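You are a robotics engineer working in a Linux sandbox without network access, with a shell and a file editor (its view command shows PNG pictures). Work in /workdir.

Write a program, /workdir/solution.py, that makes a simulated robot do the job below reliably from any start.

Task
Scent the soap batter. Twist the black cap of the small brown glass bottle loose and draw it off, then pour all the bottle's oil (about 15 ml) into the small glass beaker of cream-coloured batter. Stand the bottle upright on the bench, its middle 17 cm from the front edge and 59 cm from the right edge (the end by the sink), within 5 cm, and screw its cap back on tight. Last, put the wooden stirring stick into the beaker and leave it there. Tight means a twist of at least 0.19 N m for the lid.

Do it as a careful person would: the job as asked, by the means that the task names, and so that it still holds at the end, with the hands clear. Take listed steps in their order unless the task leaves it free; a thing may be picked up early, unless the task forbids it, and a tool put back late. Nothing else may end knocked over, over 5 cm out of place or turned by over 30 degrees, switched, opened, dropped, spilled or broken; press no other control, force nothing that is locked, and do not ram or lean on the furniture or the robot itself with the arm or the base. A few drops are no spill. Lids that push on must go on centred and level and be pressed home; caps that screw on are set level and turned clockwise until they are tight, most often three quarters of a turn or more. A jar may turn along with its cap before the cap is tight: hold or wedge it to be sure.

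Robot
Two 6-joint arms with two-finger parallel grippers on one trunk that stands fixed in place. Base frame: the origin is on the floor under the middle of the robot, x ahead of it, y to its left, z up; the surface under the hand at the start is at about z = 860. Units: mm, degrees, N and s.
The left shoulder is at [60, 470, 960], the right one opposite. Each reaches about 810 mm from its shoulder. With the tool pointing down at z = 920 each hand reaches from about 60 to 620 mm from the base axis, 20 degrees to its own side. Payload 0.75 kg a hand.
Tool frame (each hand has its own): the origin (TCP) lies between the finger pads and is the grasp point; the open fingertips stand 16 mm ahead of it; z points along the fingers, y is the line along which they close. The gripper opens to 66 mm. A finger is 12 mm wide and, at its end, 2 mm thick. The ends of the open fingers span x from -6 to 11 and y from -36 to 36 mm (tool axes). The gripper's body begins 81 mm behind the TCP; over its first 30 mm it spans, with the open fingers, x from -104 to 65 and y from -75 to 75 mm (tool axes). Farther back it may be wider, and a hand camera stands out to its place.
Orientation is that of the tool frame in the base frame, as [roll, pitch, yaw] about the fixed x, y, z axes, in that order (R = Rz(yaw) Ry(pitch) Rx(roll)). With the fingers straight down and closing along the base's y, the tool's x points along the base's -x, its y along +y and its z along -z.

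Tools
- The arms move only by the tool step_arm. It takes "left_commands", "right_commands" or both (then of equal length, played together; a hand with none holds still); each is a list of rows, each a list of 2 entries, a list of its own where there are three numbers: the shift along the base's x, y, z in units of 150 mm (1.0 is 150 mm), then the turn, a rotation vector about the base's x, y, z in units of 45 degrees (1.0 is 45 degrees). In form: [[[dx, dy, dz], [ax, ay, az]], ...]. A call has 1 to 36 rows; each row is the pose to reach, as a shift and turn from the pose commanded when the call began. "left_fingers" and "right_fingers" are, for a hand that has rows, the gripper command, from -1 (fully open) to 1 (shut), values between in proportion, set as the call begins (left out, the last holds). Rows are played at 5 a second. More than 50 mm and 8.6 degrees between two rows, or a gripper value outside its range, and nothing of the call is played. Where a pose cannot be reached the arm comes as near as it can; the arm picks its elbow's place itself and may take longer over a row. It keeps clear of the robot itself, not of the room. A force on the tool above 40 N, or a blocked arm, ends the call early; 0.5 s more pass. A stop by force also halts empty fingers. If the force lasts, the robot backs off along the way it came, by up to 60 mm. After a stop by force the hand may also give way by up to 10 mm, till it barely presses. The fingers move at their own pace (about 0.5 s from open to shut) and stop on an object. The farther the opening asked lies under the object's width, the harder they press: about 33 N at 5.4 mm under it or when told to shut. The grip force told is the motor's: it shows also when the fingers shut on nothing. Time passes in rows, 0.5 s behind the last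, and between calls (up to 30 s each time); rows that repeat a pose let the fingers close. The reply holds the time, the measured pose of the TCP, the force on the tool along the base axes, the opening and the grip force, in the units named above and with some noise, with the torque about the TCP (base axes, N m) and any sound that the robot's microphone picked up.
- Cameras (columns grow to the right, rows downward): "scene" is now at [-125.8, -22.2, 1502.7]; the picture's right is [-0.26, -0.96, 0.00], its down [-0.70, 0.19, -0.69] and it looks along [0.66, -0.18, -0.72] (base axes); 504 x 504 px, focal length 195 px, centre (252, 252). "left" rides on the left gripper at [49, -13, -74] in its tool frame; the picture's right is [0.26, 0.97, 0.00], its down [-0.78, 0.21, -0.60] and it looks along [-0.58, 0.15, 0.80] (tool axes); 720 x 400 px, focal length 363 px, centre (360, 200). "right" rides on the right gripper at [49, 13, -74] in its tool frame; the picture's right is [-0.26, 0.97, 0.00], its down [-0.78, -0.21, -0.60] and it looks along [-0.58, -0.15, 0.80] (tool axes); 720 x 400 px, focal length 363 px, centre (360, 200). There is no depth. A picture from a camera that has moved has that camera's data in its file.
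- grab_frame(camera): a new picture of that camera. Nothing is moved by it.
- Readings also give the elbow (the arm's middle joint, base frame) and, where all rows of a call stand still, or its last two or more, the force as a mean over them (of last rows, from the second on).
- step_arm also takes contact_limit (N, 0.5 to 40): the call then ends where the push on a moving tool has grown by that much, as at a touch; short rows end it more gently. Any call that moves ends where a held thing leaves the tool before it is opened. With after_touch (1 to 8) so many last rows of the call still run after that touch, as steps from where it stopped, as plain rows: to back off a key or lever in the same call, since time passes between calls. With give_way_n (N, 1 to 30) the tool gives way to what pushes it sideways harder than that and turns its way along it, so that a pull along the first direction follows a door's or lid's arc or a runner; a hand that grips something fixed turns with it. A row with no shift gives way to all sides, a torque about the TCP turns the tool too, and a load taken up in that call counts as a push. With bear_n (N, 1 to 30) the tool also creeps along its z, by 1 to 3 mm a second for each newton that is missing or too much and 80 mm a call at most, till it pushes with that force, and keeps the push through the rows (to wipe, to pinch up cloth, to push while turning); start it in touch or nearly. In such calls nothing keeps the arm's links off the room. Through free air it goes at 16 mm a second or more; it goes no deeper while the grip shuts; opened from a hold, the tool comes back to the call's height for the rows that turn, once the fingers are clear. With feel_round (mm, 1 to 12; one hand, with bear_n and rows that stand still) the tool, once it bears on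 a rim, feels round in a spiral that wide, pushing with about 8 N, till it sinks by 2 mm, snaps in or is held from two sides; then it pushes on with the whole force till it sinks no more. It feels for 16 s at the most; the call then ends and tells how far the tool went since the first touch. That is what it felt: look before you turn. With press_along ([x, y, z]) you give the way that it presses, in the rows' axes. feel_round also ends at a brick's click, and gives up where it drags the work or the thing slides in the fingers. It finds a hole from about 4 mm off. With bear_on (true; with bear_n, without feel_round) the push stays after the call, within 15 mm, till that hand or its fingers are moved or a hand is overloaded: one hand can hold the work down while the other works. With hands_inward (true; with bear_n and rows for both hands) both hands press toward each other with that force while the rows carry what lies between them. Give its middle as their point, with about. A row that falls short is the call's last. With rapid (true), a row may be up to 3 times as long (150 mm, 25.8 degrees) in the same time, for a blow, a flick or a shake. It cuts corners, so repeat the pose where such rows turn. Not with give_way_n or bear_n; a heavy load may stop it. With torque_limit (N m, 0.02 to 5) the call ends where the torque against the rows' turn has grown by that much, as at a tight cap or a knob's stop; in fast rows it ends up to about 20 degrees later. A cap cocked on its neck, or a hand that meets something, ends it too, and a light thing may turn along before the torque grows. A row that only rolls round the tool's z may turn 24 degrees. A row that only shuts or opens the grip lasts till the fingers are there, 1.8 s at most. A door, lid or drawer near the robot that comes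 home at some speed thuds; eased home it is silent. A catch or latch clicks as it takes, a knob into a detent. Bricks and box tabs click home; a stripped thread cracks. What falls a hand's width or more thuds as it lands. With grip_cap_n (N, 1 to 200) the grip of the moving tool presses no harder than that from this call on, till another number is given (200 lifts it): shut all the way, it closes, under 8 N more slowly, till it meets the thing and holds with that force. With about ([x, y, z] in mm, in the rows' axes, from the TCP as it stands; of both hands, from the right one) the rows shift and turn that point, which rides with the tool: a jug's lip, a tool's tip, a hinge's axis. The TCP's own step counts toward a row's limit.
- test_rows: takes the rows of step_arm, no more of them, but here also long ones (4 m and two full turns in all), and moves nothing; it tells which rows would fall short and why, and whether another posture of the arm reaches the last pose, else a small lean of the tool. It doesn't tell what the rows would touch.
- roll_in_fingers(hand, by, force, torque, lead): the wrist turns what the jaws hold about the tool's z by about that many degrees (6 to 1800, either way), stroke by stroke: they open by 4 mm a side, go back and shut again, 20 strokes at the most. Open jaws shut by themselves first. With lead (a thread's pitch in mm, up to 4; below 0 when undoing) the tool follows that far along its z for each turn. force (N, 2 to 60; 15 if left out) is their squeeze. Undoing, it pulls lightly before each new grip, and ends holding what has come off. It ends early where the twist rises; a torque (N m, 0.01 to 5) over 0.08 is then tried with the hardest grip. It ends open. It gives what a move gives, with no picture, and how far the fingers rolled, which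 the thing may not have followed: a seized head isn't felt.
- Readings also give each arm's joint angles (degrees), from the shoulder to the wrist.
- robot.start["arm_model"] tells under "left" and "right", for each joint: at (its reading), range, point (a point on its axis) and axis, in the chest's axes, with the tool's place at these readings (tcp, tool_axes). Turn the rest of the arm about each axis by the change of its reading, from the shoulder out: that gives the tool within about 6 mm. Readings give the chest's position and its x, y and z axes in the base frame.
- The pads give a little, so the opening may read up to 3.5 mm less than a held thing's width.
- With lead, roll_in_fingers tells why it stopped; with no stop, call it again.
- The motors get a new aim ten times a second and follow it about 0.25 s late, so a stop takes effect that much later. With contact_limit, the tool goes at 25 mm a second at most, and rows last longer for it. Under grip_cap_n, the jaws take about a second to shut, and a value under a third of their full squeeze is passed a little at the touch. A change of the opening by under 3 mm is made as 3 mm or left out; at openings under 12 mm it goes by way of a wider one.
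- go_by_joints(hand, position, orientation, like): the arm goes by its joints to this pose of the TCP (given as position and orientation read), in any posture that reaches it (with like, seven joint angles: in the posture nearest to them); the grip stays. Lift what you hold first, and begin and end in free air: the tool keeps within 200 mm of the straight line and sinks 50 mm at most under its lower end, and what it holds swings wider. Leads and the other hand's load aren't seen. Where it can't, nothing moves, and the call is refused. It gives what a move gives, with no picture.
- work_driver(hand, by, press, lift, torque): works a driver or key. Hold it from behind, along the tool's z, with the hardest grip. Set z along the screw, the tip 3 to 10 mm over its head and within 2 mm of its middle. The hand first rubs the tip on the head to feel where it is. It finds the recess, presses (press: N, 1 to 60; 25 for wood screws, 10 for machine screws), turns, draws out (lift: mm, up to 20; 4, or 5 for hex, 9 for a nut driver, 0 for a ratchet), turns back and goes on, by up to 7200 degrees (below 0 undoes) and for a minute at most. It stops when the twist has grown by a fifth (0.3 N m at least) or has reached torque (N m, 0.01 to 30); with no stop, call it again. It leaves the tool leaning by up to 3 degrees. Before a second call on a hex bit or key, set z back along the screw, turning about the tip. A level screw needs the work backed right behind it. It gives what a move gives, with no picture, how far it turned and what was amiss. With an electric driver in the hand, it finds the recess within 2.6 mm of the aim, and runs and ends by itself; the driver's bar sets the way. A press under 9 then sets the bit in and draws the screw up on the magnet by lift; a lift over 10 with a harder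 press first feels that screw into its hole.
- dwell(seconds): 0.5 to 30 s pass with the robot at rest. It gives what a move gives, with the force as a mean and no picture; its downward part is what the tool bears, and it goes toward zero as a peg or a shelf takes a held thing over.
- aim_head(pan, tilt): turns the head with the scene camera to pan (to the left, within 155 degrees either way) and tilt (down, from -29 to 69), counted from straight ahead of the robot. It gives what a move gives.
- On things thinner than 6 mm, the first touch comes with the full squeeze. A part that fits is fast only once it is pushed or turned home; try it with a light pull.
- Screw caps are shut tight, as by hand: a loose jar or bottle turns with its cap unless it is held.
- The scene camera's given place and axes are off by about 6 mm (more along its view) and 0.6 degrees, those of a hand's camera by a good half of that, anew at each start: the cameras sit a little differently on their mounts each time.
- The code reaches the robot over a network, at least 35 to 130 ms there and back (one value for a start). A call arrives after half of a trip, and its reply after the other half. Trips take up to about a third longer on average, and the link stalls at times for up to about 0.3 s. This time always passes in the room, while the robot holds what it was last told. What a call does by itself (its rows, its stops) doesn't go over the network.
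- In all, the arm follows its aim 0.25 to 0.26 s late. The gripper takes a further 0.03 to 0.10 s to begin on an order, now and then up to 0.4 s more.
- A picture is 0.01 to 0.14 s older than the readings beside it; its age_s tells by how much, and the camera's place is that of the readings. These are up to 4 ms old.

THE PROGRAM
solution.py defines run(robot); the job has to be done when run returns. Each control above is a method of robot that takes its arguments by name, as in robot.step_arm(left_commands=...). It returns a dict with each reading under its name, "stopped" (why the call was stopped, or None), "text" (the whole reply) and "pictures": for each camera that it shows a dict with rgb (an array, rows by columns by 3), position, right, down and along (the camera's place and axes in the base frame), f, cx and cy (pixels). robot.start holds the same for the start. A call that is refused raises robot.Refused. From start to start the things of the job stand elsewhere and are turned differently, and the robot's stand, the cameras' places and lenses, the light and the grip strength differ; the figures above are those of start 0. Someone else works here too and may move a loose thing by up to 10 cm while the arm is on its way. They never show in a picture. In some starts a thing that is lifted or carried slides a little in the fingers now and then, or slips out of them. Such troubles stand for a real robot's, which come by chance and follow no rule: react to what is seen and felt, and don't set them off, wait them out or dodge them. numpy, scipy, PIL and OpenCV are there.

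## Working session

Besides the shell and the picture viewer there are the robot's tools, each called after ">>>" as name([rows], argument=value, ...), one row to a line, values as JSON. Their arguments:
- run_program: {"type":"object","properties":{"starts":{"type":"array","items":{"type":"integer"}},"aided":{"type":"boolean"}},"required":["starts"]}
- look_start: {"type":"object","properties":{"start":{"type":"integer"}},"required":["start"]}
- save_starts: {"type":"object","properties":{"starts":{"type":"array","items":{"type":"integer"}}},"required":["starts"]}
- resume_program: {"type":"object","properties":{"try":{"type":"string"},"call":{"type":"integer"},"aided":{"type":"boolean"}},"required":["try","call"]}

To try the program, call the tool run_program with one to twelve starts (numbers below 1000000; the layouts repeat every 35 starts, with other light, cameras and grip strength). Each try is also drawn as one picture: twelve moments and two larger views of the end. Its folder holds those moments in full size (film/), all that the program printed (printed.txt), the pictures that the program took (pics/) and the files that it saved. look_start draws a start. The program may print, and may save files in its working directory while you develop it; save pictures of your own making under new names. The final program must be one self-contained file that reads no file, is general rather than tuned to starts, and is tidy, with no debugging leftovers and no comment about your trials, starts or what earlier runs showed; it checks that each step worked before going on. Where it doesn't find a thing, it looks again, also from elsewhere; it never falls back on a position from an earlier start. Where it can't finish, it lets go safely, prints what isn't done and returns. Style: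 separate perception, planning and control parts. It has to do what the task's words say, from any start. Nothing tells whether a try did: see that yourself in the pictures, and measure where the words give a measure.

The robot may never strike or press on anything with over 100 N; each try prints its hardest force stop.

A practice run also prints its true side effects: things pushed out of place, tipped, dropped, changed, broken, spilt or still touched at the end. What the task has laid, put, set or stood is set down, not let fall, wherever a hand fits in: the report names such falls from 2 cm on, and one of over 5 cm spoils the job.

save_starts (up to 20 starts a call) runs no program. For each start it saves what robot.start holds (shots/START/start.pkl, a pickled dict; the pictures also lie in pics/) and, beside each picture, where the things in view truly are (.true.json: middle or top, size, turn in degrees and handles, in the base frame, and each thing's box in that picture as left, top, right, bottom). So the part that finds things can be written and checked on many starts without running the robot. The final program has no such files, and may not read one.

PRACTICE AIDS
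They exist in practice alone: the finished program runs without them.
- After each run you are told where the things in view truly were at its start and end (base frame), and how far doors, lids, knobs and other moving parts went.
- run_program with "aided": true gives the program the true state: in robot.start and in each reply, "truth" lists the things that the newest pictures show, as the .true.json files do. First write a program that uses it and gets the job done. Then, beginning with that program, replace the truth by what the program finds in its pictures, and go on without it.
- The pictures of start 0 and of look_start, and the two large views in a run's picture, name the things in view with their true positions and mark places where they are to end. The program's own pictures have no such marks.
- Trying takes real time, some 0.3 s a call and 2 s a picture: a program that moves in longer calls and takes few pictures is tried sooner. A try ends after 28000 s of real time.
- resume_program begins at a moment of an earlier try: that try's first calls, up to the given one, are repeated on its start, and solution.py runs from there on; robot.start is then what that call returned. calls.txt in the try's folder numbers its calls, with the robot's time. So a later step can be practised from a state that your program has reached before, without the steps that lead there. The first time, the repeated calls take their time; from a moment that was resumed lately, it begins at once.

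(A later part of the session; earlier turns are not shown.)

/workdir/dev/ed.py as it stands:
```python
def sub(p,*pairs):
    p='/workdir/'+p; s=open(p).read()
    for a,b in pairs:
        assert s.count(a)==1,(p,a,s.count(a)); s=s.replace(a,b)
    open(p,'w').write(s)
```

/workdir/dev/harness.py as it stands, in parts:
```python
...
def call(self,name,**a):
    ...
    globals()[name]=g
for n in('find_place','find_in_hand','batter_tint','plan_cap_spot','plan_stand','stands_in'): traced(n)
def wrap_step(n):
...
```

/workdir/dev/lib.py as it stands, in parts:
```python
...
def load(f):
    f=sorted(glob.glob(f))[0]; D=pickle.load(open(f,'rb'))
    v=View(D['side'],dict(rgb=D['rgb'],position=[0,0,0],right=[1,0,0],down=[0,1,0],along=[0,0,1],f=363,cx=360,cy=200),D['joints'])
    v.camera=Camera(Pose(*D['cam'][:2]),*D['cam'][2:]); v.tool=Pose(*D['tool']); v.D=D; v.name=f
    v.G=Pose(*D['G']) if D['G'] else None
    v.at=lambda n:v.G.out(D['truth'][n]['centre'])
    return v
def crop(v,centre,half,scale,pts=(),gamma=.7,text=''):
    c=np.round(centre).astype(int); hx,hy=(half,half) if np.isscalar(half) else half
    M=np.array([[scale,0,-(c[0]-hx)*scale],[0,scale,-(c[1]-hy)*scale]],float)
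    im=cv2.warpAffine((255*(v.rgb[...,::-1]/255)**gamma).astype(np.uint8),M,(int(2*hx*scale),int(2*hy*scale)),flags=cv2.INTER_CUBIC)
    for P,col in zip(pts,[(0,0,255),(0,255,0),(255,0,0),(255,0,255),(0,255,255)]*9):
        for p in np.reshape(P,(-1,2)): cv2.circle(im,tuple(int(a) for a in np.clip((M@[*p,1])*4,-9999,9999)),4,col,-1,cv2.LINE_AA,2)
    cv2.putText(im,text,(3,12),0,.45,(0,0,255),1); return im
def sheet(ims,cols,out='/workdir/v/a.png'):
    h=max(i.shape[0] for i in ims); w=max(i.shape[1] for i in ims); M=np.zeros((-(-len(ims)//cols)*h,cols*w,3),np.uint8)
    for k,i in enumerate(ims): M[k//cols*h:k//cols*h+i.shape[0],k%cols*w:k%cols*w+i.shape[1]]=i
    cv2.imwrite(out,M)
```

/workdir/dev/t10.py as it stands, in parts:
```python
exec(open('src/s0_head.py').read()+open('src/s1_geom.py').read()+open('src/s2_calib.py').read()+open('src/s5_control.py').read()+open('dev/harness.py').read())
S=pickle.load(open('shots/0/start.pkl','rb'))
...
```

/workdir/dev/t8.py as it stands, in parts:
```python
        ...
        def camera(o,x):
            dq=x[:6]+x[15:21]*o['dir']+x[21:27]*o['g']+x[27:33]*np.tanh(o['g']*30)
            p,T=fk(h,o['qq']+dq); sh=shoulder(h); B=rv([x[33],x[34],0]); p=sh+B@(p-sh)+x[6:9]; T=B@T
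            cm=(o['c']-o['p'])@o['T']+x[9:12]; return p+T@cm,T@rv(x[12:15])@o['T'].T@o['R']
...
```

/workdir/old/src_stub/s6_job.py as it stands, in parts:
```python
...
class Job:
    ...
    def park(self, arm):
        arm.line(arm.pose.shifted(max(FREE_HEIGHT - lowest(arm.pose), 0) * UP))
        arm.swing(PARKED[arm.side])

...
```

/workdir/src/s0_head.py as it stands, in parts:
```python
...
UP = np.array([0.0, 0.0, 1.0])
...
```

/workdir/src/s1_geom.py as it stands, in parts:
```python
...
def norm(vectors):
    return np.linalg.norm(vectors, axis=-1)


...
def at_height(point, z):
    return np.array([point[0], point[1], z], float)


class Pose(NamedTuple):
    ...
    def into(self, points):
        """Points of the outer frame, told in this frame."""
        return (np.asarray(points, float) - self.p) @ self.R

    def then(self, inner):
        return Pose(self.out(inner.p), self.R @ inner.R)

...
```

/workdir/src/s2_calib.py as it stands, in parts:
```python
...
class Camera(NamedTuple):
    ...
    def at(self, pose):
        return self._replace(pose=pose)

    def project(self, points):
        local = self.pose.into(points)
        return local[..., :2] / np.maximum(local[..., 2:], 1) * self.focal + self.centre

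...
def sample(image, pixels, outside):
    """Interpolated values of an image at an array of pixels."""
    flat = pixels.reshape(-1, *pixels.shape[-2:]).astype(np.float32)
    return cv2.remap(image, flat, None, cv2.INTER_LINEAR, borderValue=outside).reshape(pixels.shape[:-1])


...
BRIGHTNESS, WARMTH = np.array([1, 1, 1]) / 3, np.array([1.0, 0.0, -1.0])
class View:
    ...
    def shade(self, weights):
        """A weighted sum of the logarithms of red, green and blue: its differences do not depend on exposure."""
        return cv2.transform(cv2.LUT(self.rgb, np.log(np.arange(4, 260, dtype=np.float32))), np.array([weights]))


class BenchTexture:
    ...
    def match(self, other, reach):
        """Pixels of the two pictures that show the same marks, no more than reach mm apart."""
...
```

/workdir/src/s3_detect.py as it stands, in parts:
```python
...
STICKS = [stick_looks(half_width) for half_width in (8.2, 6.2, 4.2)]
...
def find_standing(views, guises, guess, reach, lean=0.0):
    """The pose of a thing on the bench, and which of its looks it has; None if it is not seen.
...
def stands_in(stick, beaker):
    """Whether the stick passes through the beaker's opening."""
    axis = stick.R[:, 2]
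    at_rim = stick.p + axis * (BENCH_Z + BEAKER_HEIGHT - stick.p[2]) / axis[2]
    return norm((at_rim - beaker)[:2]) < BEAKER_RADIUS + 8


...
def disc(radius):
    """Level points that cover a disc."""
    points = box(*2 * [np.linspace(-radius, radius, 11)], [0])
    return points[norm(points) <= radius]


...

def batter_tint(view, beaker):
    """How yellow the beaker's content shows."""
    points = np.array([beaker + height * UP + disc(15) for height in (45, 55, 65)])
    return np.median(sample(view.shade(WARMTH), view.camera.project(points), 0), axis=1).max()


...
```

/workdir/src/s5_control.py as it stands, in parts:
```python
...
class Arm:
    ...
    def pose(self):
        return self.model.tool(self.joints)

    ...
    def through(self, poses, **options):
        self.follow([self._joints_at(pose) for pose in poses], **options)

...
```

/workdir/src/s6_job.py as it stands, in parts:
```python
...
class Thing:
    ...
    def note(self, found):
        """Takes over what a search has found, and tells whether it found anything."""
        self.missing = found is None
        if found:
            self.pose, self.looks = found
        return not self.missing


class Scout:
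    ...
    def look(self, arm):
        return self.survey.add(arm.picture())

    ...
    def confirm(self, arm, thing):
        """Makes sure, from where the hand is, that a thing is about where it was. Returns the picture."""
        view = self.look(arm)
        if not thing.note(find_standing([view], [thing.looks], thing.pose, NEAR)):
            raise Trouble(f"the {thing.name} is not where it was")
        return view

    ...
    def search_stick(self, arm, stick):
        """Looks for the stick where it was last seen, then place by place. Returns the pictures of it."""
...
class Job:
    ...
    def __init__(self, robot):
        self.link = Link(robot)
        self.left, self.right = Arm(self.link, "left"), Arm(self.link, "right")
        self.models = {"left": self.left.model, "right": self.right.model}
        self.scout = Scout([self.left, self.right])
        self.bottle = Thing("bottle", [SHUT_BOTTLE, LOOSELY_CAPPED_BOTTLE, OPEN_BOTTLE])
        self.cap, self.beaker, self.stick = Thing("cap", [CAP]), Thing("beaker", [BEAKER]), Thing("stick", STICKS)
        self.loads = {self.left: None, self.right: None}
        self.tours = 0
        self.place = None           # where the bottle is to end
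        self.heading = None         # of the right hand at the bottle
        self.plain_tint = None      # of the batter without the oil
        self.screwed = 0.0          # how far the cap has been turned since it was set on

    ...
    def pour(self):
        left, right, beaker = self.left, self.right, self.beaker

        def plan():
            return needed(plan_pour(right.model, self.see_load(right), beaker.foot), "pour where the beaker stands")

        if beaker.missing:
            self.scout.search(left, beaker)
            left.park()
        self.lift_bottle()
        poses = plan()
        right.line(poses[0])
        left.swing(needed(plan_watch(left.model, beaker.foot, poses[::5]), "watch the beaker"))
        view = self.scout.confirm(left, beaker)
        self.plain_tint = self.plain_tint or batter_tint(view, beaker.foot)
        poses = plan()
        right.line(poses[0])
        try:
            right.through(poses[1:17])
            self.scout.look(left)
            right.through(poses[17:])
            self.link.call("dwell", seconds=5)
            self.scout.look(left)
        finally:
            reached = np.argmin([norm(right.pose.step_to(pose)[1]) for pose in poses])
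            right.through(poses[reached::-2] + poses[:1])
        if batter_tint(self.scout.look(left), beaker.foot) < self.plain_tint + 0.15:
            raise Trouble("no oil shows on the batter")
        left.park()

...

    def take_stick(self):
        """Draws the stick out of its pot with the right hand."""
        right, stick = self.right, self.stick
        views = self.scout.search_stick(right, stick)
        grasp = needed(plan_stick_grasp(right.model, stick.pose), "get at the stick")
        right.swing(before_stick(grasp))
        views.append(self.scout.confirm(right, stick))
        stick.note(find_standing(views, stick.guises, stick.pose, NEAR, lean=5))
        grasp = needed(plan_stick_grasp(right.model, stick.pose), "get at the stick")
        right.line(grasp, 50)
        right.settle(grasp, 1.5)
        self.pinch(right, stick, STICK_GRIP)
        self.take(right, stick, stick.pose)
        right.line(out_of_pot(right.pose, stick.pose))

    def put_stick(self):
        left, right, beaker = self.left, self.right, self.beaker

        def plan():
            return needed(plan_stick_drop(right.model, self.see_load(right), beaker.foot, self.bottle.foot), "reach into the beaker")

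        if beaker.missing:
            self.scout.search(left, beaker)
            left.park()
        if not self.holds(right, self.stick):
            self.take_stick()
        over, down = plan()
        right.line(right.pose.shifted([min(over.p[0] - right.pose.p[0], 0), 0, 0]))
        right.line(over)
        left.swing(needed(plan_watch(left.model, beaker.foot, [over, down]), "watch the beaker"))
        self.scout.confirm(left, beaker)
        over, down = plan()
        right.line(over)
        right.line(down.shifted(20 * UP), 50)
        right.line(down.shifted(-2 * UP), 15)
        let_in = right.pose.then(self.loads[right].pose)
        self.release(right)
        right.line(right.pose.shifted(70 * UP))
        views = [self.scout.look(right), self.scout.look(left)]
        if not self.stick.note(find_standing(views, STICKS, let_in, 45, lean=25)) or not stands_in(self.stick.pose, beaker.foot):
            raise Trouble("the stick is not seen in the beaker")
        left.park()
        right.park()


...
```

>>> run_program(starts=[36,42,45,46,47,48,51,53], aided=true)

```text
start 36: the program ran to its end; ended at 562 s after 240 calls; force stops 0; side effects: none; picture: runs/027_start36/film.png
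truly, at the start (base frame, mm): oil dropper bottle middle [330.0, 140.0, 900.0], turned -60.0 degrees; batter beaker middle [574.0, 3.0, 907.0], turned 174.0 degrees; soap bench top [675.0, 550.0, 860.0], turned -90.0 degrees; stirring stick middle [720.0, -280.0, 959.0], turned -90.0 degrees; lid middle [330.0, 140.0, 934.0], turned -60.0 degrees; kitchen scale tare button middle [524.0, 95.0, 879.0], slid to -0.0 (shut 0.0, open 2.0); soap mould middle [525.0, -150.0, 878.0], turned -90.0 degrees; fresh calendula soap bar middle [520.0, 375.0, 872.0], turned -96.0 degrees; rubber stamp middle [520.0, -280.0, 899.0], turned -90.0 degrees; press lever middle [648.0, 430.0, 1174.0], turned to -0.0 degrees (shut 0.0, open 90.0); kitchen scale middle [610.0, 150.0, 869.0], turned -90.0 degrees; fresh juniper soap bar middle [625.0, 310.0, 872.0], turned -5.0 degrees
truly, at the end (base frame, mm): oil dropper bottle middle [370.0, 72.0, 900.0], turned -49.0 degrees; batter beaker middle [574.0, 3.0, 907.0], turned 174.0 degrees; soap bench top [675.0, 550.0, 860.0], turned -90.0 degrees; stirring stick middle [576.0, -17.0, 952.0], turned -81.0 degrees; rubber stamp middle [520.0, -280.0, 899.0], turned -90.0 degrees; soap mould middle [525.0, -150.0, 878.0], turned -90.0 degrees; batch card middle [530.0, -420.0, 860.0], turned -87.0 degrees; fresh calendula soap bar middle [520.0, 375.0, 872.0], turned -96.0 degrees; lid middle [370.0, 72.0, 935.0], turned 22.0 degrees; soap mould middle [630.0, -190.0, 878.0], turned -90.0 degrees; press lever middle [648.0, 430.0, 1174.0], turned to -0.0 degrees (shut 0.0, open 90.0); fresh lavender soap bar middle [525.0, 500.0, 872.0], turned -86.0 degrees; press ram middle [660.0, 470.0, 1034.0], slid to -0.0 (shut 0.0, open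 38.0); tool pot middle [720.0, -280.0, 905.0], turned -90.0 degrees; fresh juniper soap bar middle [625.0, 310.0, 872.0], turned -5.0 degrees; kitchen scale tare button middle [524.0, 95.0, 879.0], slid to -0.0 (shut 0.0, open 2.0)
truly, parts that move: kitchen scale tare button slides from 0 (shut) to 2 (open) mm: -0 at the start, -0 to -0 on the way, -0 at the end; press lever turns from 0 (shut) to 90 (open) degrees: -0 at the start, -0 to -0 on the way, -0 at the end; pink pigment pump slides from 0 (shut) to 13 (open) mm: -0 at the start, -0 to -0 on the way, -0 at the end; press ram slides from 0 (shut) to 38 (open) mm: -0 at the start, -0 to -0 on the way, -0 at the end; stirrer plate stir dial turns from 0 (shut) to 180 (open) degrees: 0 at the start, 0 to 0 on the way, 0 at the end; stirrer plate heat dial turns from 270 (shut) to 0 (open) degrees: 270 at the start, 270 to 270 on the way, 270 at the end; left hot plate heat dial turns from 210 (shut) to 0 (open) degrees: 210 at the start, 210 to 210 on the way, 210 at the end; right hot plate heat dial turns from 210 (shut) to 0 (open) degrees: 210 at the start, 210 to 210 on the way, 210 at the end
set on in 16 calls, off [-0.1  1.1]
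tight 270.0 0.38 60.0
SLID put_stick 216 stick8.2 [-1.4 -0.1 -1.8] 2.4
SLID put_stick 222 stick8.2 [-4.2  0.  -5.2] 2.0
The job is done.
cpu 74 calls 240

start 42: the program ran to its end; ended at 538 s after 233 calls; force stops 0; side effects: none; picture: runs/027_start42/film.png
truly, at the start (base frame, mm): oil dropper bottle middle [330.0, 140.0, 900.0], turned -60.0 degrees; batter beaker middle [570.0, -33.0, 907.0], turned -12.0 degrees; soap bench top [675.0, 550.0, 860.0], turned -90.0 degrees; stirring stick middle [720.0, -280.0, 959.0], turned -90.0 degrees; lid middle [330.0, 140.0, 934.0], turned -60.0 degrees; kitchen scale tare button middle [524.0, 95.0, 879.0], slid to -0.0 (shut 0.0, open 2.0); soap mould middle [525.0, -150.0, 878.0], turned -90.0 degrees; rubber stamp middle [520.0, -280.0, 899.0], turned -90.0 degrees
truly, at the end (base frame, mm): oil dropper bottle middle [372.0, 85.0, 900.0], turned -60.0 degrees; batter beaker middle [570.0, -33.0, 907.0], turned -12.0 degrees; soap bench top [675.0, 550.0, 860.0], turned -90.0 degrees; stirring stick middle [578.0, -53.0, 953.0], turned -92.0 degrees; rubber stamp middle [520.0, -280.0, 899.0], turned -90.0 degrees; soap mould middle [525.0, -150.0, 878.0], turned -90.0 degrees; batch card middle [530.0, -420.0, 860.0], turned -87.0 degrees; lid middle [372.0, 85.0, 935.0], turned 20.0 degrees; fresh calendula soap bar middle [520.0, 375.0, 872.0], turned -96.0 degrees; soap mould middle [630.0, -190.0, 878.0], turned -90.0 degrees; press lever middle [648.0, 430.0, 1174.0], turned to -0.0 degrees (shut 0.0, open 90.0); fresh lavender soap bar middle [525.0, 500.0, 872.0], turned -86.0 degrees; press ram middle [660.0, 470.0, 1034.0], slid to -0.0 (shut 0.0, open 38.0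); tool pot middle [720.0, -280.0, 905.0], turned -90.0 degrees; fresh juniper soap bar middle [625.0, 310.0, 872.0], turned -5.0 degrees; kitchen scale tare button middle [524.0, 95.0, 879.0], slid to -0.0 (shut 0.0, open 2.0)
truly, parts that move: kitchen scale tare button slides from 0 (shut) to 2 (open) mm: -0 at the start, -0 to -0 on the way, -0 at the end; pink pigment pump slides from 0 (shut) to 13 (open) mm: -0 at the start, -0 to -0 on the way, -0 at the end; press lever turns from 0 (shut) to 90 (open) degrees: -0 at the start, -0 to -0 on the way, -0 at the end; press ram slides from 0 (shut) to 38 (open) mm: -0 at the start, -0 to -0 on the way, -0 at the end; stirrer plate stir dial turns from 0 (shut) to 180 (open) degrees: 0 at the start, 0 to 0 on the way, 0 at the end; left hot plate heat dial turns from 210 (shut) to 0 (open) degrees: 210 at the start, 210 to 210 on the way, 210 at the end; right hot plate heat dial turns from 210 (shut) to 0 (open) degrees: 210 at the start, 210 to 210 on the way, 210 at the end
set on in 12 calls, off [0.2 1. ]
tight 270.0 0.41 60.0
The job is done.
cpu 73 calls 233

start 45: the program ran to its end; ended at 547 s after 234 calls; force stops 0; side effects: none; picture: runs/027_start45/film.png
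truly, at the start (base frame, mm): oil dropper bottle middle [330.0, 140.0, 900.0], turned -60.0 degrees; batter beaker middle [557.0, 2.0, 907.0], turned 4.0 degrees; soap bench top [675.0, 550.0, 860.0], turned -90.0 degrees; stirring stick middle [720.0, -280.0, 959.0], turned -90.0 degrees; lid middle [330.0, 140.0, 934.0], turned -60.0 degrees; soap mould middle [525.0, -150.0, 878.0], turned -90.0 degrees; kitchen scale tare button middle [524.0, 95.0, 879.0], slid to -0.0 (shut 0.0, open 2.0); rubber stamp middle [520.0, -280.0, 899.0], turned -90.0 degrees
truly, at the end (base frame, mm): oil dropper bottle middle [375.0, 77.0, 900.0], turned -46.0 degrees; batter beaker middle [557.0, 2.0, 907.0], turned 4.0 degrees; soap bench top [675.0, 550.0, 860.0], turned -90.0 degrees; stirring stick middle [560.0, -19.0, 952.0], turned -67.0 degrees; rubber stamp middle [520.0, -280.0, 899.0], turned -90.0 degrees; soap mould middle [525.0, -150.0, 878.0], turned -90.0 degrees; batch card middle [530.0, -420.0, 860.0], turned -87.0 degrees; fresh calendula soap bar middle [520.0, 375.0, 872.0], turned -96.0 degrees; lid middle [375.0, 77.0, 935.0], turned 12.0 degrees; soap mould middle [630.0, -190.0, 878.0], turned -90.0 degrees; press lever middle [648.0, 430.0, 1174.0], turned to -0.0 degrees (shut 0.0, open 90.0); fresh lavender soap bar middle [525.0, 500.0, 872.0], turned -86.0 degrees; press ram middle [660.0, 470.0, 1034.0], slid to -0.0 (shut 0.0, open 38.0); tool pot middle [720.0, -280.0, 905.0], turned -90.0 degrees; fresh juniper soap bar middle [625.0, 310.0, 872.0], turned -5.0 degrees; kitchen scale tare button middle [524.0, 95.0, 879.0], slid to -0.0 (shut 0.0, open 2.0)
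truly, parts that move: kitchen scale tare button slides from 0 (shut) to 2 (open) mm: -0 at the start, -0 to -0 on the way, -0 at the end; pink pigment pump slides from 0 (shut) to 13 (open) mm: -0 at the start, -0 to -0 on the way, -0 at the end; press lever turns from 0 (shut) to 90 (open) degrees: -0 at the start, -0 to -0 on the way, -0 at the end; press ram slides from 0 (shut) to 38 (open) mm: -0 at the start, -0 to -0 on the way, -0 at the end; stirrer plate stir dial turns from 0 (shut) to 180 (open) degrees: 0 at the start, 0 to 0 on the way, 0 at the end; left hot plate heat dial turns from 210 (shut) to 0 (open) degrees: 210 at the start, 210 to 210 on the way, 210 at the end; right hot plate heat dial turns from 210 (shut) to 0 (open) degrees: 210 at the start, 210 to 210 on the way, 210 at the end
SLID stand_bottle 115 learnt [-2.1 -0.1  2.2] 3.0
set on in 13 calls, off [0.1 0. ]
tight 275.0 0.36 60.0
The job is done.
cpu 75 calls 234

start 46: the program ran to its end; ended at 537 s after 239 calls; force stops 0; side effects: none; picture: runs/027_start46/film.png
truly, at the start (base frame, mm): oil dropper bottle middle [330.0, 140.0, 900.0], turned -60.0 degrees; batter beaker middle [425.0, -36.0, 907.0], turned -48.0 degrees; soap bench top [675.0, 550.0, 860.0], turned -90.0 degrees; stirring stick middle [720.0, -280.0, 959.0], turned -90.0 degrees; lid middle [330.0, 140.0, 934.0], turned -60.0 degrees; soap mould middle [525.0, -150.0, 878.0], turned -90.0 degrees; kitchen scale tare button middle [524.0, 95.0, 879.0], slid to -0.0 (shut 0.0, open 2.0); rubber stamp middle [520.0, -280.0, 899.0], turned -90.0 degrees
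truly, at the end (base frame, mm): oil dropper bottle middle [368.0, 73.0, 900.0], turned -59.0 degrees; batter beaker middle [425.0, -36.0, 907.0], turned -48.0 degrees; soap bench top [675.0, 550.0, 860.0], turned -90.0 degrees; stirring stick middle [429.0, -58.0, 953.0], turned -64.0 degrees; rubber stamp middle [520.0, -280.0, 899.0], turned -90.0 degrees; soap mould middle [525.0, -150.0, 878.0], turned -90.0 degrees; batch card middle [530.0, -420.0, 860.0], turned -87.0 degrees; fresh calendula soap bar middle [520.0, 375.0, 872.0], turned -96.0 degrees; lid middle [368.0, 73.0, 935.0], turned 12.0 degrees; soap mould middle [630.0, -190.0, 878.0], turned -90.0 degrees; press lever middle [648.0, 430.0, 1174.0], turned to -0.0 degrees (shut 0.0, open 90.0); fresh lavender soap bar middle [525.0, 500.0, 872.0], turned -86.0 degrees; press ram middle [660.0, 470.0, 1034.0], slid to -0.0 (shut 0.0, open 38.0); tool pot middle [720.0, -280.0, 905.0], turned -90.0 degrees; fresh juniper soap bar middle [625.0, 310.0, 872.0], turned -5.0 degrees; kitchen scale tare button middle [524.0, 95.0, 879.0], slid to -0.0 (shut 0.0, open 2.0)
truly, parts that move: kitchen scale tare button slides from 0 (shut) to 2 (open) mm: -0 at the start, -0 to -0 on the way, -0 at the end; pink pigment pump slides from 0 (shut) to 13 (open) mm: -0 at the start, -0 to -0 on the way, -0 at the end; press lever turns from 0 (shut) to 90 (open) degrees: -0 at the start, -0 to -0 on the way, -0 at the end; press ram slides from 0 (shut) to 38 (open) mm: -0 at the start, -0 to -0 on the way, -0 at the end; left hot plate heat dial turns from 210 (shut) to 0 (open) degrees: 210 at the start, 210 to 210 on the way, 210 at the end; right hot plate heat dial turns from 210 (shut) to 0 (open) degrees: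 210 at the start, 210 to 210 on the way, 210 at the end
set on in 14 calls, off [1.  1.5]
tight 270.0 0.42 60.0
The job is done.
cpu 73 calls 239

start 47: the program ran to its end; ended at 528 s after 229 calls; force stops 0; side effects: none; picture: runs/027_start47/film.png
truly, at the start (base frame, mm): oil dropper bottle middle [330.0, 190.0, 900.0], turned -60.0 degrees; batter beaker middle [405.0, -28.0, 907.0], turned -19.0 degrees; soap bench top [675.0, 600.0, 860.0], turned -90.0 degrees; stirring stick middle [720.0, -230.0, 959.0], turned -90.0 degrees; lid middle [330.0, 190.0, 934.0], turned -60.0 degrees; kitchen scale tare button middle [524.0, 145.0, 879.0], slid to -0.0 (shut 0.0, open 2.0); batch card middle [530.0, -370.0, 860.0], turned -87.0 degrees; kitchen scale middle [610.0, 200.0, 869.0], turned -90.0 degrees; rubber stamp middle [520.0, -230.0, 899.0], turned -90.0 degrees; fresh calendula soap bar middle [520.0, 425.0, 872.0], turned -96.0 degrees
truly, at the end (base frame, mm): oil dropper bottle middle [374.0, 127.0, 900.0], turned -75.0 degrees; batter beaker middle [405.0, -28.0, 907.0], turned -19.0 degrees; stirring stick middle [411.0, -50.0, 952.0], turned -80.0 degrees; rubber stamp middle [520.0, -230.0, 899.0], turned -90.0 degrees; lid middle [374.0, 127.0, 935.0], turned 17.0 degrees; batch card middle [530.0, -370.0, 860.0], turned -87.0 degrees; soap mould middle [525.0, -100.0, 878.0], turned -90.0 degrees; fresh calendula soap bar middle [520.0, 425.0, 872.0], turned -96.0 degrees; soap mould middle [630.0, -140.0, 878.0], turned -90.0 degrees; press lever middle [648.0, 480.0, 1174.0], turned to -0.0 degrees (shut 0.0, open 90.0); kitchen scale tare button middle [524.0, 145.0, 879.0], slid to -0.0 (shut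 0.0, open 2.0); fresh lavender soap bar middle [525.0, 550.0, 872.0], turned -86.0 degrees; press ram middle [660.0, 520.0, 1034.0], slid to -0.0 (shut 0.0, open 38.0); tool pot middle [720.0, -230.0, 905.0], turned -90.0 degrees; fresh juniper soap bar middle [625.0, 360.0, 872.0], turned -5.0 degrees; ink pad middle [720.0, -380.0, 868.0], turned -90.0 degrees
truly, parts that move: kitchen scale tare button slides from 0 (shut) to 2 (open) mm: -0 at the start, -0 to -0 on the way, -0 at the end; pink pigment pump slides from 0 (shut) to 13 (open) mm: -0 at the start, -0 to -0 on the way, -0 at the end; press ram slides from 0 (shut) to 38 (open) mm: -0 at the start, -0 to -0 on the way, -0 at the end; stirrer plate heat dial turns from 270 (shut) to 0 (open) degrees: 270 at the start, 270 to 270 on the way, 270 at the end; stirrer plate stir dial turns from 0 (shut) to 180 (open) degrees: 0 at the start, 0 to 0 on the way, 0 at the end; left hot plate heat dial turns from 210 (shut) to 0 (open) degrees: 210 at the start, 210 to 210 on the way, 210 at the end; right hot plate heat dial turns from 210 (shut) to 0 (open) degrees: 210 at the start, 210 to 210 on the way, 210 at the end; press lever turns from 0 (shut) to 90 (open) degrees: -0 at the start, -0 to -0 on the way, -0 at the end
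SLID stand_bottle 115 learnt [-3.9  0.5  2.9] 0.3
set on in 11 calls, off [0.5 1.2]
tight 270.0 0.41 60.0
The job is done.
cpu 71 calls 229

start 48: the program ran to its end; ended at 556 s after 245 calls; force stops 0; side effects: none; picture: runs/027_start48/film.png
truly, at the start (base frame, mm): oil dropper bottle middle [330.0, 140.0, 900.0], turned -60.0 degrees; batter beaker middle [570.0, 0.0, 907.0], turned -96.0 degrees; soap bench top [675.0, 550.0, 860.0], turned -90.0 degrees; stirring stick middle [720.0, -280.0, 959.0], turned -90.0 degrees; lid middle [330.0, 140.0, 934.0], turned -60.0 degrees; kitchen scale tare button middle [524.0, 95.0, 879.0], slid to -0.0 (shut 0.0, open 2.0); soap mould middle [525.0, -150.0, 878.0], turned -90.0 degrees; fresh calendula soap bar middle [520.0, 375.0, 872.0], turned -96.0 degrees; rubber stamp middle [520.0, -280.0, 899.0], turned -90.0 degrees; press lever middle [648.0, 430.0, 1174.0], turned to -0.0 degrees (shut 0.0, open 90.0); kitchen scale middle [610.0, 150.0, 869.0], turned -90.0 degrees
truly, at the end (base frame, mm): oil dropper bottle middle [370.0, 73.0, 900.0], turned -49.0 degrees; batter beaker middle [570.0, 0.0, 907.0], turned -96.0 degrees; soap bench top [675.0, 550.0, 860.0], turned -90.0 degrees; stirring stick middle [574.0, -23.0, 952.0], turned -81.0 degrees; rubber stamp middle [520.0, -280.0, 899.0], turned -90.0 degrees; soap mould middle [525.0, -150.0, 878.0], turned -90.0 degrees; batch card middle [530.0, -420.0, 860.0], turned -87.0 degrees; fresh calendula soap bar middle [520.0, 375.0, 872.0], turned -96.0 degrees; lid middle [370.0, 73.0, 935.0], turned 4.0 degrees; soap mould middle [630.0, -190.0, 878.0], turned -90.0 degrees; press lever middle [648.0,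 430.0, 1174.0], turned to -0.0 degrees (shut 0.0, open 90.0); fresh lavender soap bar middle [525.0, 500.0, 872.0], turned -86.0 degrees; press ram middle [660.0, 470.0, 1034.0], slid to -0.0 (shut 0.0, open 38.0); tool pot middle [720.0, -280.0, 905.0], turned -90.0 degrees; fresh juniper soap bar middle [625.0, 310.0, 872.0], turned -5.0 degrees; kitchen scale tare button middle [524.0, 95.0, 879.0], slid to -0.0 (shut 0.0, open 2.0)
truly, parts that move: kitchen scale tare button slides from 0 (shut) to 2 (open) mm: -0 at the start, -0 to -0 on the way, -0 at the end; press lever turns from 0 (shut) to 90 (open) degrees: -0 at the start, -0 to -0 on the way, -0 at the end; pink pigment pump slides from 0 (shut) to 13 (open) mm: -0 at the start, -0 to -0 on the way, -0 at the end; press ram slides from 0 (shut) to 38 (open) mm: -0 at the start, -0 to -0 on the way, -0 at the end; stirrer plate heat dial turns from 270 (shut) to 0 (open) degrees: 270 at the start, 270 to 270 on the way, 270 at the end; stirrer plate stir dial turns from 0 (shut) to 180 (open) degrees: 0 at the start, 0 to 0 on the way, 0 at the end; left hot plate heat dial turns from 210 (shut) to 0 (open) degrees: 210 at the start, 210 to 210 on the way, 210 at the end; right hot plate heat dial turns from 210 (shut) to 0 (open) degrees: 210 at the start, 210 to 210 on the way, 210 at the end
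set on in 25 calls, off [0.9 0.7]
tight 270.0 0.43 60.0
SLID put_stick 227 stick8.2 [-7.3  0.2 -3.9] 3.1
The job is done.
cpu 74 calls 245

start 51: the program ran to its end; ended at 546 s after 234 calls; force stops 0; side effects: none; picture: runs/027_start51/film.png
truly, at the start (base frame, mm): oil dropper bottle middle [330.0, 140.0, 900.0], turned -60.0 degrees; batter beaker middle [450.0, -31.0, 907.0], turned 9.0 degrees; soap bench top [675.0, 550.0, 860.0], turned -90.0 degrees; stirring stick middle [720.0, -280.0, 959.0], turned -90.0 degrees; lid middle [330.0, 140.0, 934.0], turned -60.0 degrees; kitchen scale tare button middle [524.0, 95.0, 879.0], slid to -0.0 (shut 0.0, open 2.0); soap mould middle [525.0, -150.0, 878.0], turned -90.0 degrees; rubber stamp middle [520.0, -280.0, 899.0], turned -90.0 degrees; kitchen scale middle [610.0, 150.0, 869.0], turned -90.0 degrees
truly, at the end (base frame, mm): oil dropper bottle middle [372.0, 75.0, 900.0], turned -59.0 degrees; batter beaker middle [450.0, -31.0, 907.0], turned 9.0 degrees; soap bench top [675.0, 550.0, 860.0], turned -90.0 degrees; stirring stick middle [457.0, -51.0, 953.0], turned -90.0 degrees; rubber stamp middle [520.0, -280.0, 899.0], turned -90.0 degrees; soap mould middle [525.0, -150.0, 878.0], turned -90.0 degrees; batch card middle [530.0, -420.0, 860.0], turned -87.0 degrees; lid middle [372.0, 75.0, 935.0], turned 31.0 degrees; fresh calendula soap bar middle [520.0, 375.0, 872.0], turned -96.0 degrees; soap mould middle [630.0, -190.0, 878.0], turned -90.0 degrees; press lever middle [648.0, 430.0, 1174.0], turned to -0.0 degrees (shut 0.0, open 90.0); fresh lavender soap bar middle [525.0, 500.0, 872.0], turned -86.0 degrees; press ram middle [660.0, 470.0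, 1034.0], slid to -0.0 (shut 0.0, open 38.0); tool pot middle [720.0, -280.0, 905.0], turned -90.0 degrees; fresh juniper soap bar middle [625.0, 310.0, 872.0], turned -5.0 degrees; kitchen scale tare button middle [524.0, 95.0, 879.0], slid to -0.0 (shut 0.0, open 2.0)
truly, parts that move: kitchen scale tare button slides from 0 (shut) to 2 (open) mm: -0 at the start, -0 to -0 on the way, -0 at the end; pink pigment pump slides from 0 (shut) to 13 (open) mm: -0 at the start, -0 to -0 on the way, -0 at the end; press lever turns from 0 (shut) to 90 (open) degrees: -0 at the start, -0 to -0 on the way, -0 at the end; press ram slides from 0 (shut) to 38 (open) mm: -0 at the start, -0 to -0 on the way, -0 at the end; right hot plate heat dial turns from 210 (shut) to 0 (open) degrees: 210 at the start, 210 to 210 on the way, 210 at the end; left hot plate heat dial turns from 210 (shut) to 0 (open) degrees: 210 at the start, 210 to 210 on the way, 210 at the end
set on in 14 calls, off [0.1 0.3]
tight 270.0 0.41 60.0
SLID put_stick 210 stick8.2 [ 5.  -1.3  0.6] 2.2
SLID put_stick 216 stick8.2 [-0.  -0.4  7.2] 2.4
The job is done.
cpu 74 calls 234

start 53: the program ran to its end; ended at 531 s after 231 calls; force stops 0; side effects: none; picture: runs/027_start53/film.png
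truly, at the start (base frame, mm): oil dropper bottle middle [330.0, 140.0, 900.0], turned -60.0 degrees; batter beaker middle [480.0, -6.0, 907.0], turned 64.0 degrees; soap bench top [675.0, 550.0, 860.0], turned -90.0 degrees; stirring stick middle [720.0, -280.0, 959.0], turned -90.0 degrees; lid middle [330.0, 140.0, 934.0], turned -60.0 degrees; kitchen scale tare button middle [524.0, 95.0, 879.0], slid to -0.0 (shut 0.0, open 2.0); soap mould middle [525.0, -150.0, 878.0], turned -90.0 degrees; rubber stamp middle [520.0, -280.0, 899.0], turned -90.0 degrees; fresh calendula soap bar middle [520.0, 375.0, 872.0], turned -96.0 degrees; kitchen scale middle [610.0, 150.0, 869.0], turned -90.0 degrees; press lever middle [648.0, 430.0, 1174.0], turned to -0.0 degrees (shut 0.0, open 90.0)
truly, at the end (base frame, mm): oil dropper bottle middle [365.0, 82.0, 900.0], turned -60.0 degrees; batter beaker middle [480.0, -6.0, 907.0], turned 64.0 degrees; soap bench top [675.0, 550.0, 860.0], turned -90.0 degrees; stirring stick middle [483.0, -26.0, 953.0], turned -79.0 degrees; rubber stamp middle [520.0, -280.0, 899.0], turned -90.0 degrees; soap mould middle [525.0, -150.0, 878.0], turned -90.0 degrees; batch card middle [530.0, -420.0, 860.0], turned -87.0 degrees; lid middle [365.0, 82.0, 935.0], turned 16.0 degrees; fresh calendula soap bar middle [520.0, 375.0, 872.0], turned -96.0 degrees; soap mould middle [630.0, -190.0, 878.0], turned -90.0 degrees; press lever middle [648.0, 430.0, 1174.0], turned to -0.0 degrees (shut 0.0, open 90.0); fresh lavender soap bar middle [525.0, 500.0, 872.0], turned -86.0 degrees; press ram middle [660.0, 470.0, 1034.0], slid to -0.0 (shut 0.0, open 38.0); tool pot middle [720.0, -280.0, 905.0], turned -90.0 degrees; fresh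 juniper soap bar middle [625.0, 310.0, 872.0], turned -5.0 degrees; kitchen scale tare button middle [524.0, 95.0, 879.0], slid to -0.0 (shut 0.0, open 2.0)
truly, parts that move: kitchen scale tare button slides from 0 (shut) to 2 (open) mm: -0 at the start, -0 to -0 on the way, -0 at the end; press lever turns from 0 (shut) to 90 (open) degrees: -0 at the start, -0 to -0 on the way, -0 at the end; pink pigment pump slides from 0 (shut) to 13 (open) mm: -0 at the start, -0 to -0 on the way, -0 at the end; press ram slides from 0 (shut) to 38 (open) mm: -0 at the start, -0 to -0 on the way, -0 at the end; stirrer plate heat dial turns from 270 (shut) to 0 (open) degrees: 270 at the start, 270 to 270 on the way, 270 at the end; stirrer plate stir dial turns from 0 (shut) to 180 (open) degrees: 0 at the start, 0 to 0 on the way, 0 at the end; left hot plate heat dial turns from 210 (shut) to 0 (open) degrees: 210 at the start, 210 to 210 on the way, 210 at the end; right hot plate heat dial turns from 210 (shut) to 0 (open) degrees: 210 at the start, 210 to 210 on the way, 210 at the end
set on in 10 calls, off [-0.4  0.8]
tight 270.0 0.38 60.0
SLID put_stick 207 stick8.2 [ 1.7 -0.3  9.5] 2.2
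SLID put_stick 213 stick8.2 [-5.7  0.1 -2.3] 1.7
The job is done.
cpu 75 calls 231
```

```bash
cd /workdir && cat > dev/stats.py <<'EOF'
import re,glob,sys,collections,numpy as np
np.set_printoptions(precision=2,suppress=True,linewidth=200)
S=collections.defaultdict(list)
for pat in sys.argv[1:]:
  for d in sorted(glob.glob(f'/workdir/runs/{pat}')):
    cnt=collections.Counter()
    for l in open(d+'/log.txt'):
        m=re.match(r'\s+v\d+_(\w+) ties',l)
        if m: v=m[1]; cnt[v]+=1
        m=re.match(r'\s+loc (\S+) (\d+) r(\d+) f(\d) m(\S+) .*?(?:err\[(.*)\])?$',l.rstrip())
        if m and m[1] not in('stick6.2','stick4.2'):
            e=np.array(m[6].split(),float) if m[6] else np.zeros(3)
            S[(v,cnt[v],m[1],m[2],m[3])].append((float(m[5]),np.linalg.norm(e[:2]),abs(e[2]),d[-3:]))
for k,x in S.items():
    a=np.array([i[:3] for i in x]); print(*k,'n',len(a),'m %.2f %.2f'%(a[:,0].min(),np.median(a[:,0])),x[a[:,0].argmin()][3],'exy %.1f %.1f'%(np.median(a[:,1]),a[:,1].max()),'ez %.1f'%a[:,2].max())
EOF
python3 dev/stats.py '02[67]_*'; grep -h batter_tint runs/02[67]*/log.txt | awk '{printf "%s ",$2}'; echo; grep -h find_place runs/027*/log.txt | tr -s ' ' | tr '\n' ' '
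```

```text
r_look_round 8 SHUT_ 12 270 n 12 m 0.70 0.81 t15 exy 0.5 1.1 ez 0.0
r_look_round 8 BEAKE 12 270 n 12 m 0.24 0.48 t45 exy 1.5 3.9 ez 0.5
r_look_round 10 BEAKE 2 140 n 12 m 0.44 0.67 t45 exy 1.8 2.8 ez 0.5
r_look_round 10 BEAKE 2 14 n 12 m 0.44 0.67 t45 exy 1.7 2.7 ez 0.5
r_hold_bottle 1 SHUT_ 1 14 n 12 m 0.82 0.88 t47 exy 0.5 1.5 ez 0.0
r_hold_bottle 2 SHUT_ 1 14 n 12 m 0.83 0.92 t25 exy 0.5 1.5 ez 0.0
l_open_bottle 1 SHUT_ 1 14 n 12 m 0.60 0.69 t45 exy 1.2 2.1 ez 0.0
l_open_bottle 2 SHUT_ 1 14 n 12 m 0.71 0.81 t45 exy 1.2 2.0 ez 0.0
l_open_bottle 3 OPEN_ 1 14 n 12 m 0.73 0.77 t15 exy 0.7 1.6 ez 0.0
l_put_cap_aside 1 CAP 1 1 n 12 m 0.81 0.86 t45 exy 1.5 3.8 ez 1.6
l_put_cap_aside 1 CAP 1 10 n 12 m 0.85 0.89 t25 exy 1.6 3.4 ez 2.1
l_put_cap_aside 2 CAP 1 14 n 12 m 0.75 0.92 t15 exy 1.6 4.1 ez 0.0
r_pour 2 learnt 1 1 n 12 m 0.83 0.84 t45 exy 1.2 2.8 ez 0.9
r_pour 2 learnt 1 10 n 12 m 0.83 0.84 t45 exy 1.2 2.7 ez 1.0
l_pour 1 BEAKE 1 14 n 12 m 0.56 0.76 t30 exy 2.2 4.3 ez 0.5
r_pour 3 learnt 1 1 n 12 m 0.77 0.81 t47 exy 1.1 2.3 ez 1.1
r_pour 3 learnt 1 10 n 12 m 0.77 0.81 t47 exy 1.1 2.3 ez 1.4
r_stand_bottle 1 learnt 1 1 n 12 m 0.22 0.74 t17 exy 1.4 2.2 ez 2.5
r_stand_bottle 1 learnt 1 10 n 12 m 0.69 0.74 t17 exy 1.4 2.1 ez 2.0
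r_stand_bottle 2 learnt 1 1 n 12 m 0.19 0.77 t45 exy 1.4 2.6 ez 6.0
r_stand_bottle 2 learnt 1 10 n 12 m 0.50 0.77 t45 exy 1.4 2.7 ez 2.8
r_stand_bottle 3 learnt 1 1 n 12 m 0.52 0.79 t45 exy 1.4 2.7 ez 1.2
r_stand_bottle 3 learnt 1 10 n 12 m 0.51 0.79 t45 exy 1.5 2.6 ez 1.8
l_shut_bottle 1 CAP 1 14 n 12 m 0.83 0.90 t15 exy 2.1 4.2 ez 0.0
l_shut_bottle 2 CAP 1 14 n 12 m 0.82 0.91 t15 exy 1.9 3.8 ez 0.0
l_shut_bottle 3 CAP 1 14 n 12 m 0.88 0.93 t15 exy 1.9 4.6 ez 0.0
l_set_cap_on 1 CAP 1 1 n 12 m 0.59 0.67 t42 exy 1.2 2.5 ez 1.5
l_set_cap_on 1 CAP 1 10 n 12 m 0.63 0.69 t46 exy 1.1 2.1 ez 2.1
l_set_cap_on 2 OPEN_ 1 14 n 12 m 0.75 0.79 t30 exy 1.2 2.1 ez 0.0
l_set_cap_on 3 LOOSE 1 14 n 12 m 0.72 0.81 t45 exy 1.7 3.1 ez 1.0
l_shut_bottle 4 SHUT_ 1 14 n 12 m 0.72 0.87 t15 exy 1.2 2.9 ez 1.0
r_shut_bottle 1 SHUT_ 1 14 n 12 m 0.86 0.90 t47 exy 1.0 2.0 ez 1.0
r_take_stick 2 stick8.2 2 140 n 12 m 0.73 0.79 t30 exy 1.8 8.1 ez 0.0
r_take_stick 3 stick8.2 1 14 n 12 m 0.62 0.84 t42 exy 3.1 11.6 ez 0.0
r_take_stick 3 stick8.2 3 14 n 12 m 0.81 0.85 t51 exy 3.0 6.0 ez 0.4
r_put_stick 1 stick8.2 1 1 n 12 m 0.59 0.80 t51 exy 3.3 5.8 ez 1.4
r_put_stick 1 stick8.2 1 10 n 12 m 0.78 0.88 t45 exy 4.5 7.1 ez 5.8
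l_put_stick 1 BEAKE 1 14 n 12 m 0.33 0.51 t30 exy 1.8 4.1 ez 0.5
r_put_stick 2 stick8.2 1 1 n 12 m 0.70 0.79 t30 exy 3.5 6.3 ez 3.0
r_put_stick 2 stick8.2 1 10 n 12 m 0.79 0.94 t47 exy 3.5 6.4 ez 5.5
l_put_stick 2 stick8.2 2 45 n 12 m 0.62 0.67 t46 exy 22.9 38.1 ez 5.6
l_check_bottle 2 SHUT_ 2 140 n 12 m 0.65 0.72 t45 exy 1.3 3.0 ez 1.0
l_check_bottle 2 LOOSE 2 140 n 12 m 0.55 0.63 t15 exy 3.6 4.9 ez 3.0
l_check_bottle 2 OPEN_ 2 140 n 12 m 0.30 0.36 t15 exy 3.6 5.6 ez 0.0
l_check_bottle 2 SHUT_ 2 14 n 12 m 0.65 0.72 t45 exy 1.3 2.9 ez 1.0
l_check_bottle 2 LOOSE 2 14 n 12 m 0.55 0.63 t15 exy 3.6 4.9 ez 3.0
l_check_bottle 2 OPEN_ 2 14 n 12 m 0.30 0.36 t15 exy 3.6 5.6 ez 0.0
0.62 2.42 0.45 2.25 0.36 2.24 0.62 2.60 0.47 2.59 0.44 2.54 0.44 2.36 0.50 2.58 0.38 2.41 0.35 1.89 0.55 2.58 0.47 2.62 
 find_place [363. 74. 860.]  find_place [369. 68. 860.]  find_place [369. 71. 860.]  find_place [366. 71. 860.]  find_place [372. 125. 860.]  find_place [369. 68. 860.]  find_place [373.7 77.5 860. ]  find_place [379.2 64.4 860. ] 
```

```bash
cd /workdir/dev && cat > u13.py <<'EOF'
from lib import *
for d in sys.argv[1:]:
    out=[]
    for f in sorted(glob.glob(f'/workdir/runs/{d}/v*.pkl'))[14:]:
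        D=pickle.load(open(f,'rb')); G=Pose(*D['G']); T=Pose(*D['tool']); w=D['opening']
        n='oil dropper bottle' if 27<w<33 else 'lid' if 20<w<25 else 'stirring stick' if 3<w<19 else None
        if n: out.append(f"{os.path.basename(f)[1:4]}{n[0]}{T.into(G.out(D['truth'][n]['centre'])).round(0)[[0,2]]}t{D['truth'][n]['tilt']}".replace(' ','').replace('.',',',1).replace('.',''))
    print(d,*out)
EOF
python3 u13.py 026_start17 027_start45 027_start47 027_start53 027_start51
python3 - <<'EOF'
from lib import *
ims=[]
for d in ('026_start30','027_start46','027_start36'):
    fs=sorted(glob.glob(f'/workdir/runs/{d}/v*put_stick*.pkl'))
    for f in (fs[1],fs[3],fs[4]): ims.append(crop(load(f),(360,200),(360,200),.6,text=os.path.basename(f)))
sheet(ims,3)
EOF
```

```text
026_start17 022l[-1,11]t0 023l[1,10]t0 025o[8,4]t0 026o[9,4]t0 028o[8,5]t1 032o[9,7]t2 033o[10,6]t1 034o[9,5]t1 039l[-2,10]t1 040l[-2,10]t0 047s[-64,16]t0 049s[-65,15]t16
027_start45 022l[0,11]t0 023l[-1,11]t0 025o[8,2]t0 026o[8,2]t1 028o[8,2]t0 032o[8,2]t0 033o[3,5]t4 034o[2,5]t1 039l[-1,10]t1 040l[-0,9]t1 047s[-64,22]t0 049s[-63,20]t17
027_start47 022l[-0,11]t0 023l[1,11]t0 025o[9,5]t0 026o[10,4]t1 028o[9,4]t1 032o[8,7]t2 033o[4,8]t2 034o[4,8]t1 039l[1,10]t0 040l[1,10]t0 047s[-64,22]t0 049s[-62,22]t16
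027_start53 022l[0,12]t1 023l[1,11]t0 025o[9,3]t0 026o[9,3]t1 028o[10,3]t0 032o[9,3]t0 033o[9,3]t0 034o[10,3]t0 039l[-0,10]t0 040l[-1,9]t0 047s[-62,27]t1 049s[-64,27]t16
027_start51 022l[1,10]t0 023l[1,9]t0 025o[10,4]t0 026o[10,5]t1 028o[10,4]t1 032o[11,5]t1 033o[11,5]t1 034o[10,4]t1 039l[0,11]t0 040l[1,11]t0 047s[-67,10]t1 049s[-61,11]t16
```

View /workdir/v/a.png

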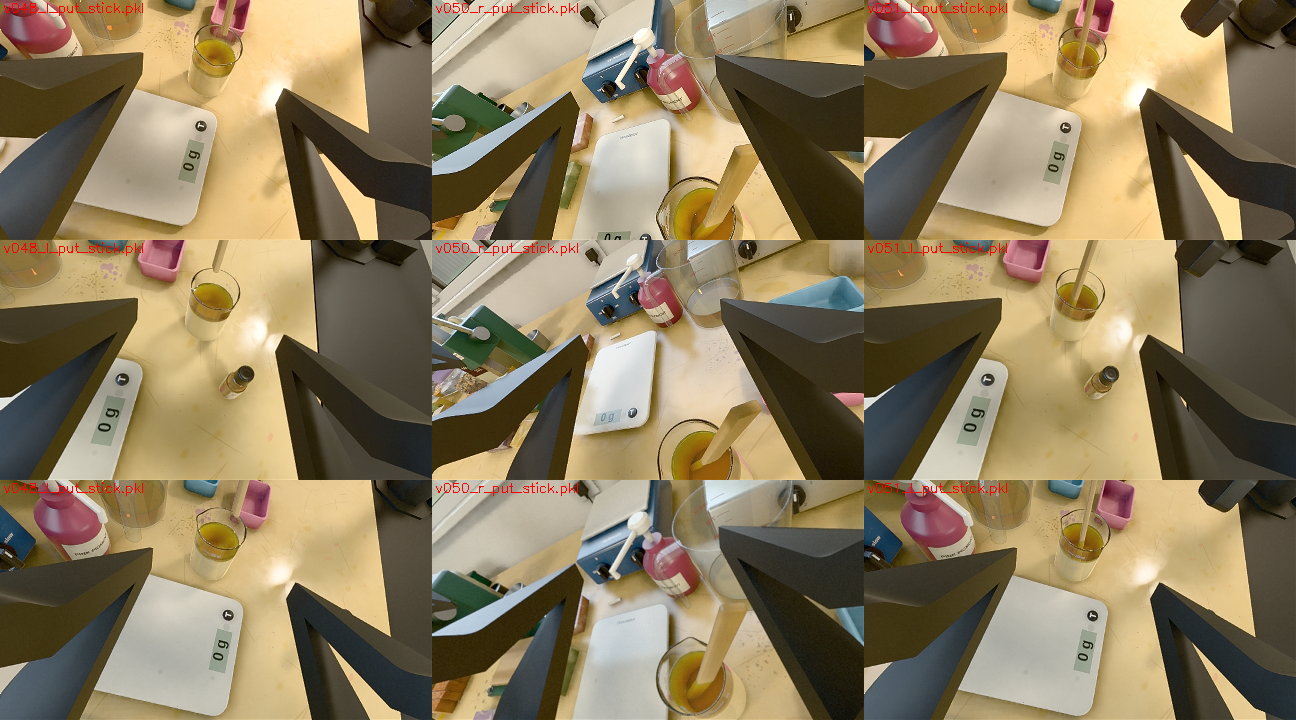

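```bash
cd /workdir && python3 - <<'EOF'
exec(open('dev/ed.py').read())
sub('src/s3_detect.py',
('''def batter_tint(view, beaker):
    """How yellow the beaker's content shows."""
    points = np.array([beaker + height * UP + disc(15) for height in (45, 55, 65)])
    return np.median(sample(view.shade(WARMTH), view.camera.project(points), 0), axis=1).max()
''','''def batter_tints(view, beaker):
    """How yellow the beaker's content shows, at points round where its surface is."""
    return sample(view.shade(WARMTH), view.camera.project([beaker + 60 * UP + disc(22)]), 0)[0]


def oil_has_come(before, after, beaker):
    return np.mean(batter_tints(after, beaker) > batter_tints(before, beaker) + 0.3) > 0.25


def stick_has_come(before, after, beaker):
    """Whether something now hides a part of the oil's surface."""
    return np.mean(batter_tints(after, beaker) < batter_tints(before, beaker) - 0.4) > 0.04
'''))
sub('src/s6_job.py',
("        self.plain_tint = None      # of the batter without the oil\n","        self.plain_batter = None    # a picture of it without the oil\n"),
("        self.plain_tint = self.plain_tint or batter_tint(view, beaker.foot)\n","        self.plain_batter = self.plain_batter or view\n"),
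("        if batter_tint(self.scout.look(left), beaker.foot) < self.plain_tint + 0.15:","        if not oil_has_come(self.plain_batter, self.scout.look(left), beaker.foot):"),
("""            right.through(poses[1:17])
            self.scout.look(left)
            right.through(poses[17:])
            self.link.call("dwell", seconds=5)
            self.scout.look(left)
""","""            right.through(poses[1:])
            self.link.call("dwell", seconds=5)
"""),
("""        self.scout.confirm(left, beaker)
        over, down = plan()""","""        before = self.scout.confirm(left, beaker)
        over, down = plan()"""),
("""        let_in = right.pose.then(self.loads[right].pose)
""",""),
("""        views = [self.scout.look(right), self.scout.look(left)]
        if not self.stick.note(find_standing(views, STICKS, let_in, 45, lean=25)) or not stands_in(self.stick.pose, beaker.foot):
""","""        if not stick_has_come(before, self.scout.look(left), beaker.foot):
"""),
('''    def take_stick(self):
        """Draws the stick out of its pot with the right hand."""
        right, stick = self.right, self.stick
        views = self.scout.search_stick(right, stick)
''','''    def take_stick(self, views):
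        """Draws the stick, which the pictures show, out of its pot with the right hand."""
        right, stick = self.right, self.stick
'''),
("""            self.take_stick()
""","""            views = self.scout.search_stick(right, self.stick)
            if stands_in(self.stick.pose, beaker.foot):
                return right.park()
            self.take_stick(views)
"""))
sub('dev/harness.py',("'batter_tint',","'oil_has_come','stick_has_come',"))
EOF
cd dev && python3 - <<'EOF'
from lib import *
for d in sorted(glob.glob('/workdir/runs/02[67]_*')):
    p=[load(f) for f in sorted(glob.glob(d+'/v*_l_pour.pkl'))]; s=[load(f) for f in sorted(glob.glob(d+'/v*_l_put_stick.pkl'))]
    k=at_height(p[0].at('batter beaker'),860); T=lambda v:batter_tints(v,k)
    print(d[-2:],'%.2f %.2f | %.2f %.2f'%(np.mean(T(p[-1])>T(p[0])+.3),np.mean(T(s[1])<T(s[0])-.4),np.mean(T(s[0])<T(p[-1])-.4),np.mean(T(p[-1])<T(p[-2])-.4)),end='; ')
EOF
```

```text
15 0.99 0.21 | 0.01 0.00; 17 1.00 0.13 | 0.01 0.00; 25 0.97 0.21 | 0.00 0.00; 30 0.95 0.17 | 0.04 0.09; 36 0.95 0.27 | 0.04 0.08; 42 1.00 0.30 | 0.12 0.08; 45 0.99 0.19 | 0.00 0.01; 46 0.97 0.16 | 0.01 0.01; 47 0.99 0.21 | 0.10 0.13; 48 0.97 0.16 | 0.03 0.03; 51 0.99 0.18 | 0.08 0.05; 53 0.97 0.22 | 0.17 0.04; 
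```

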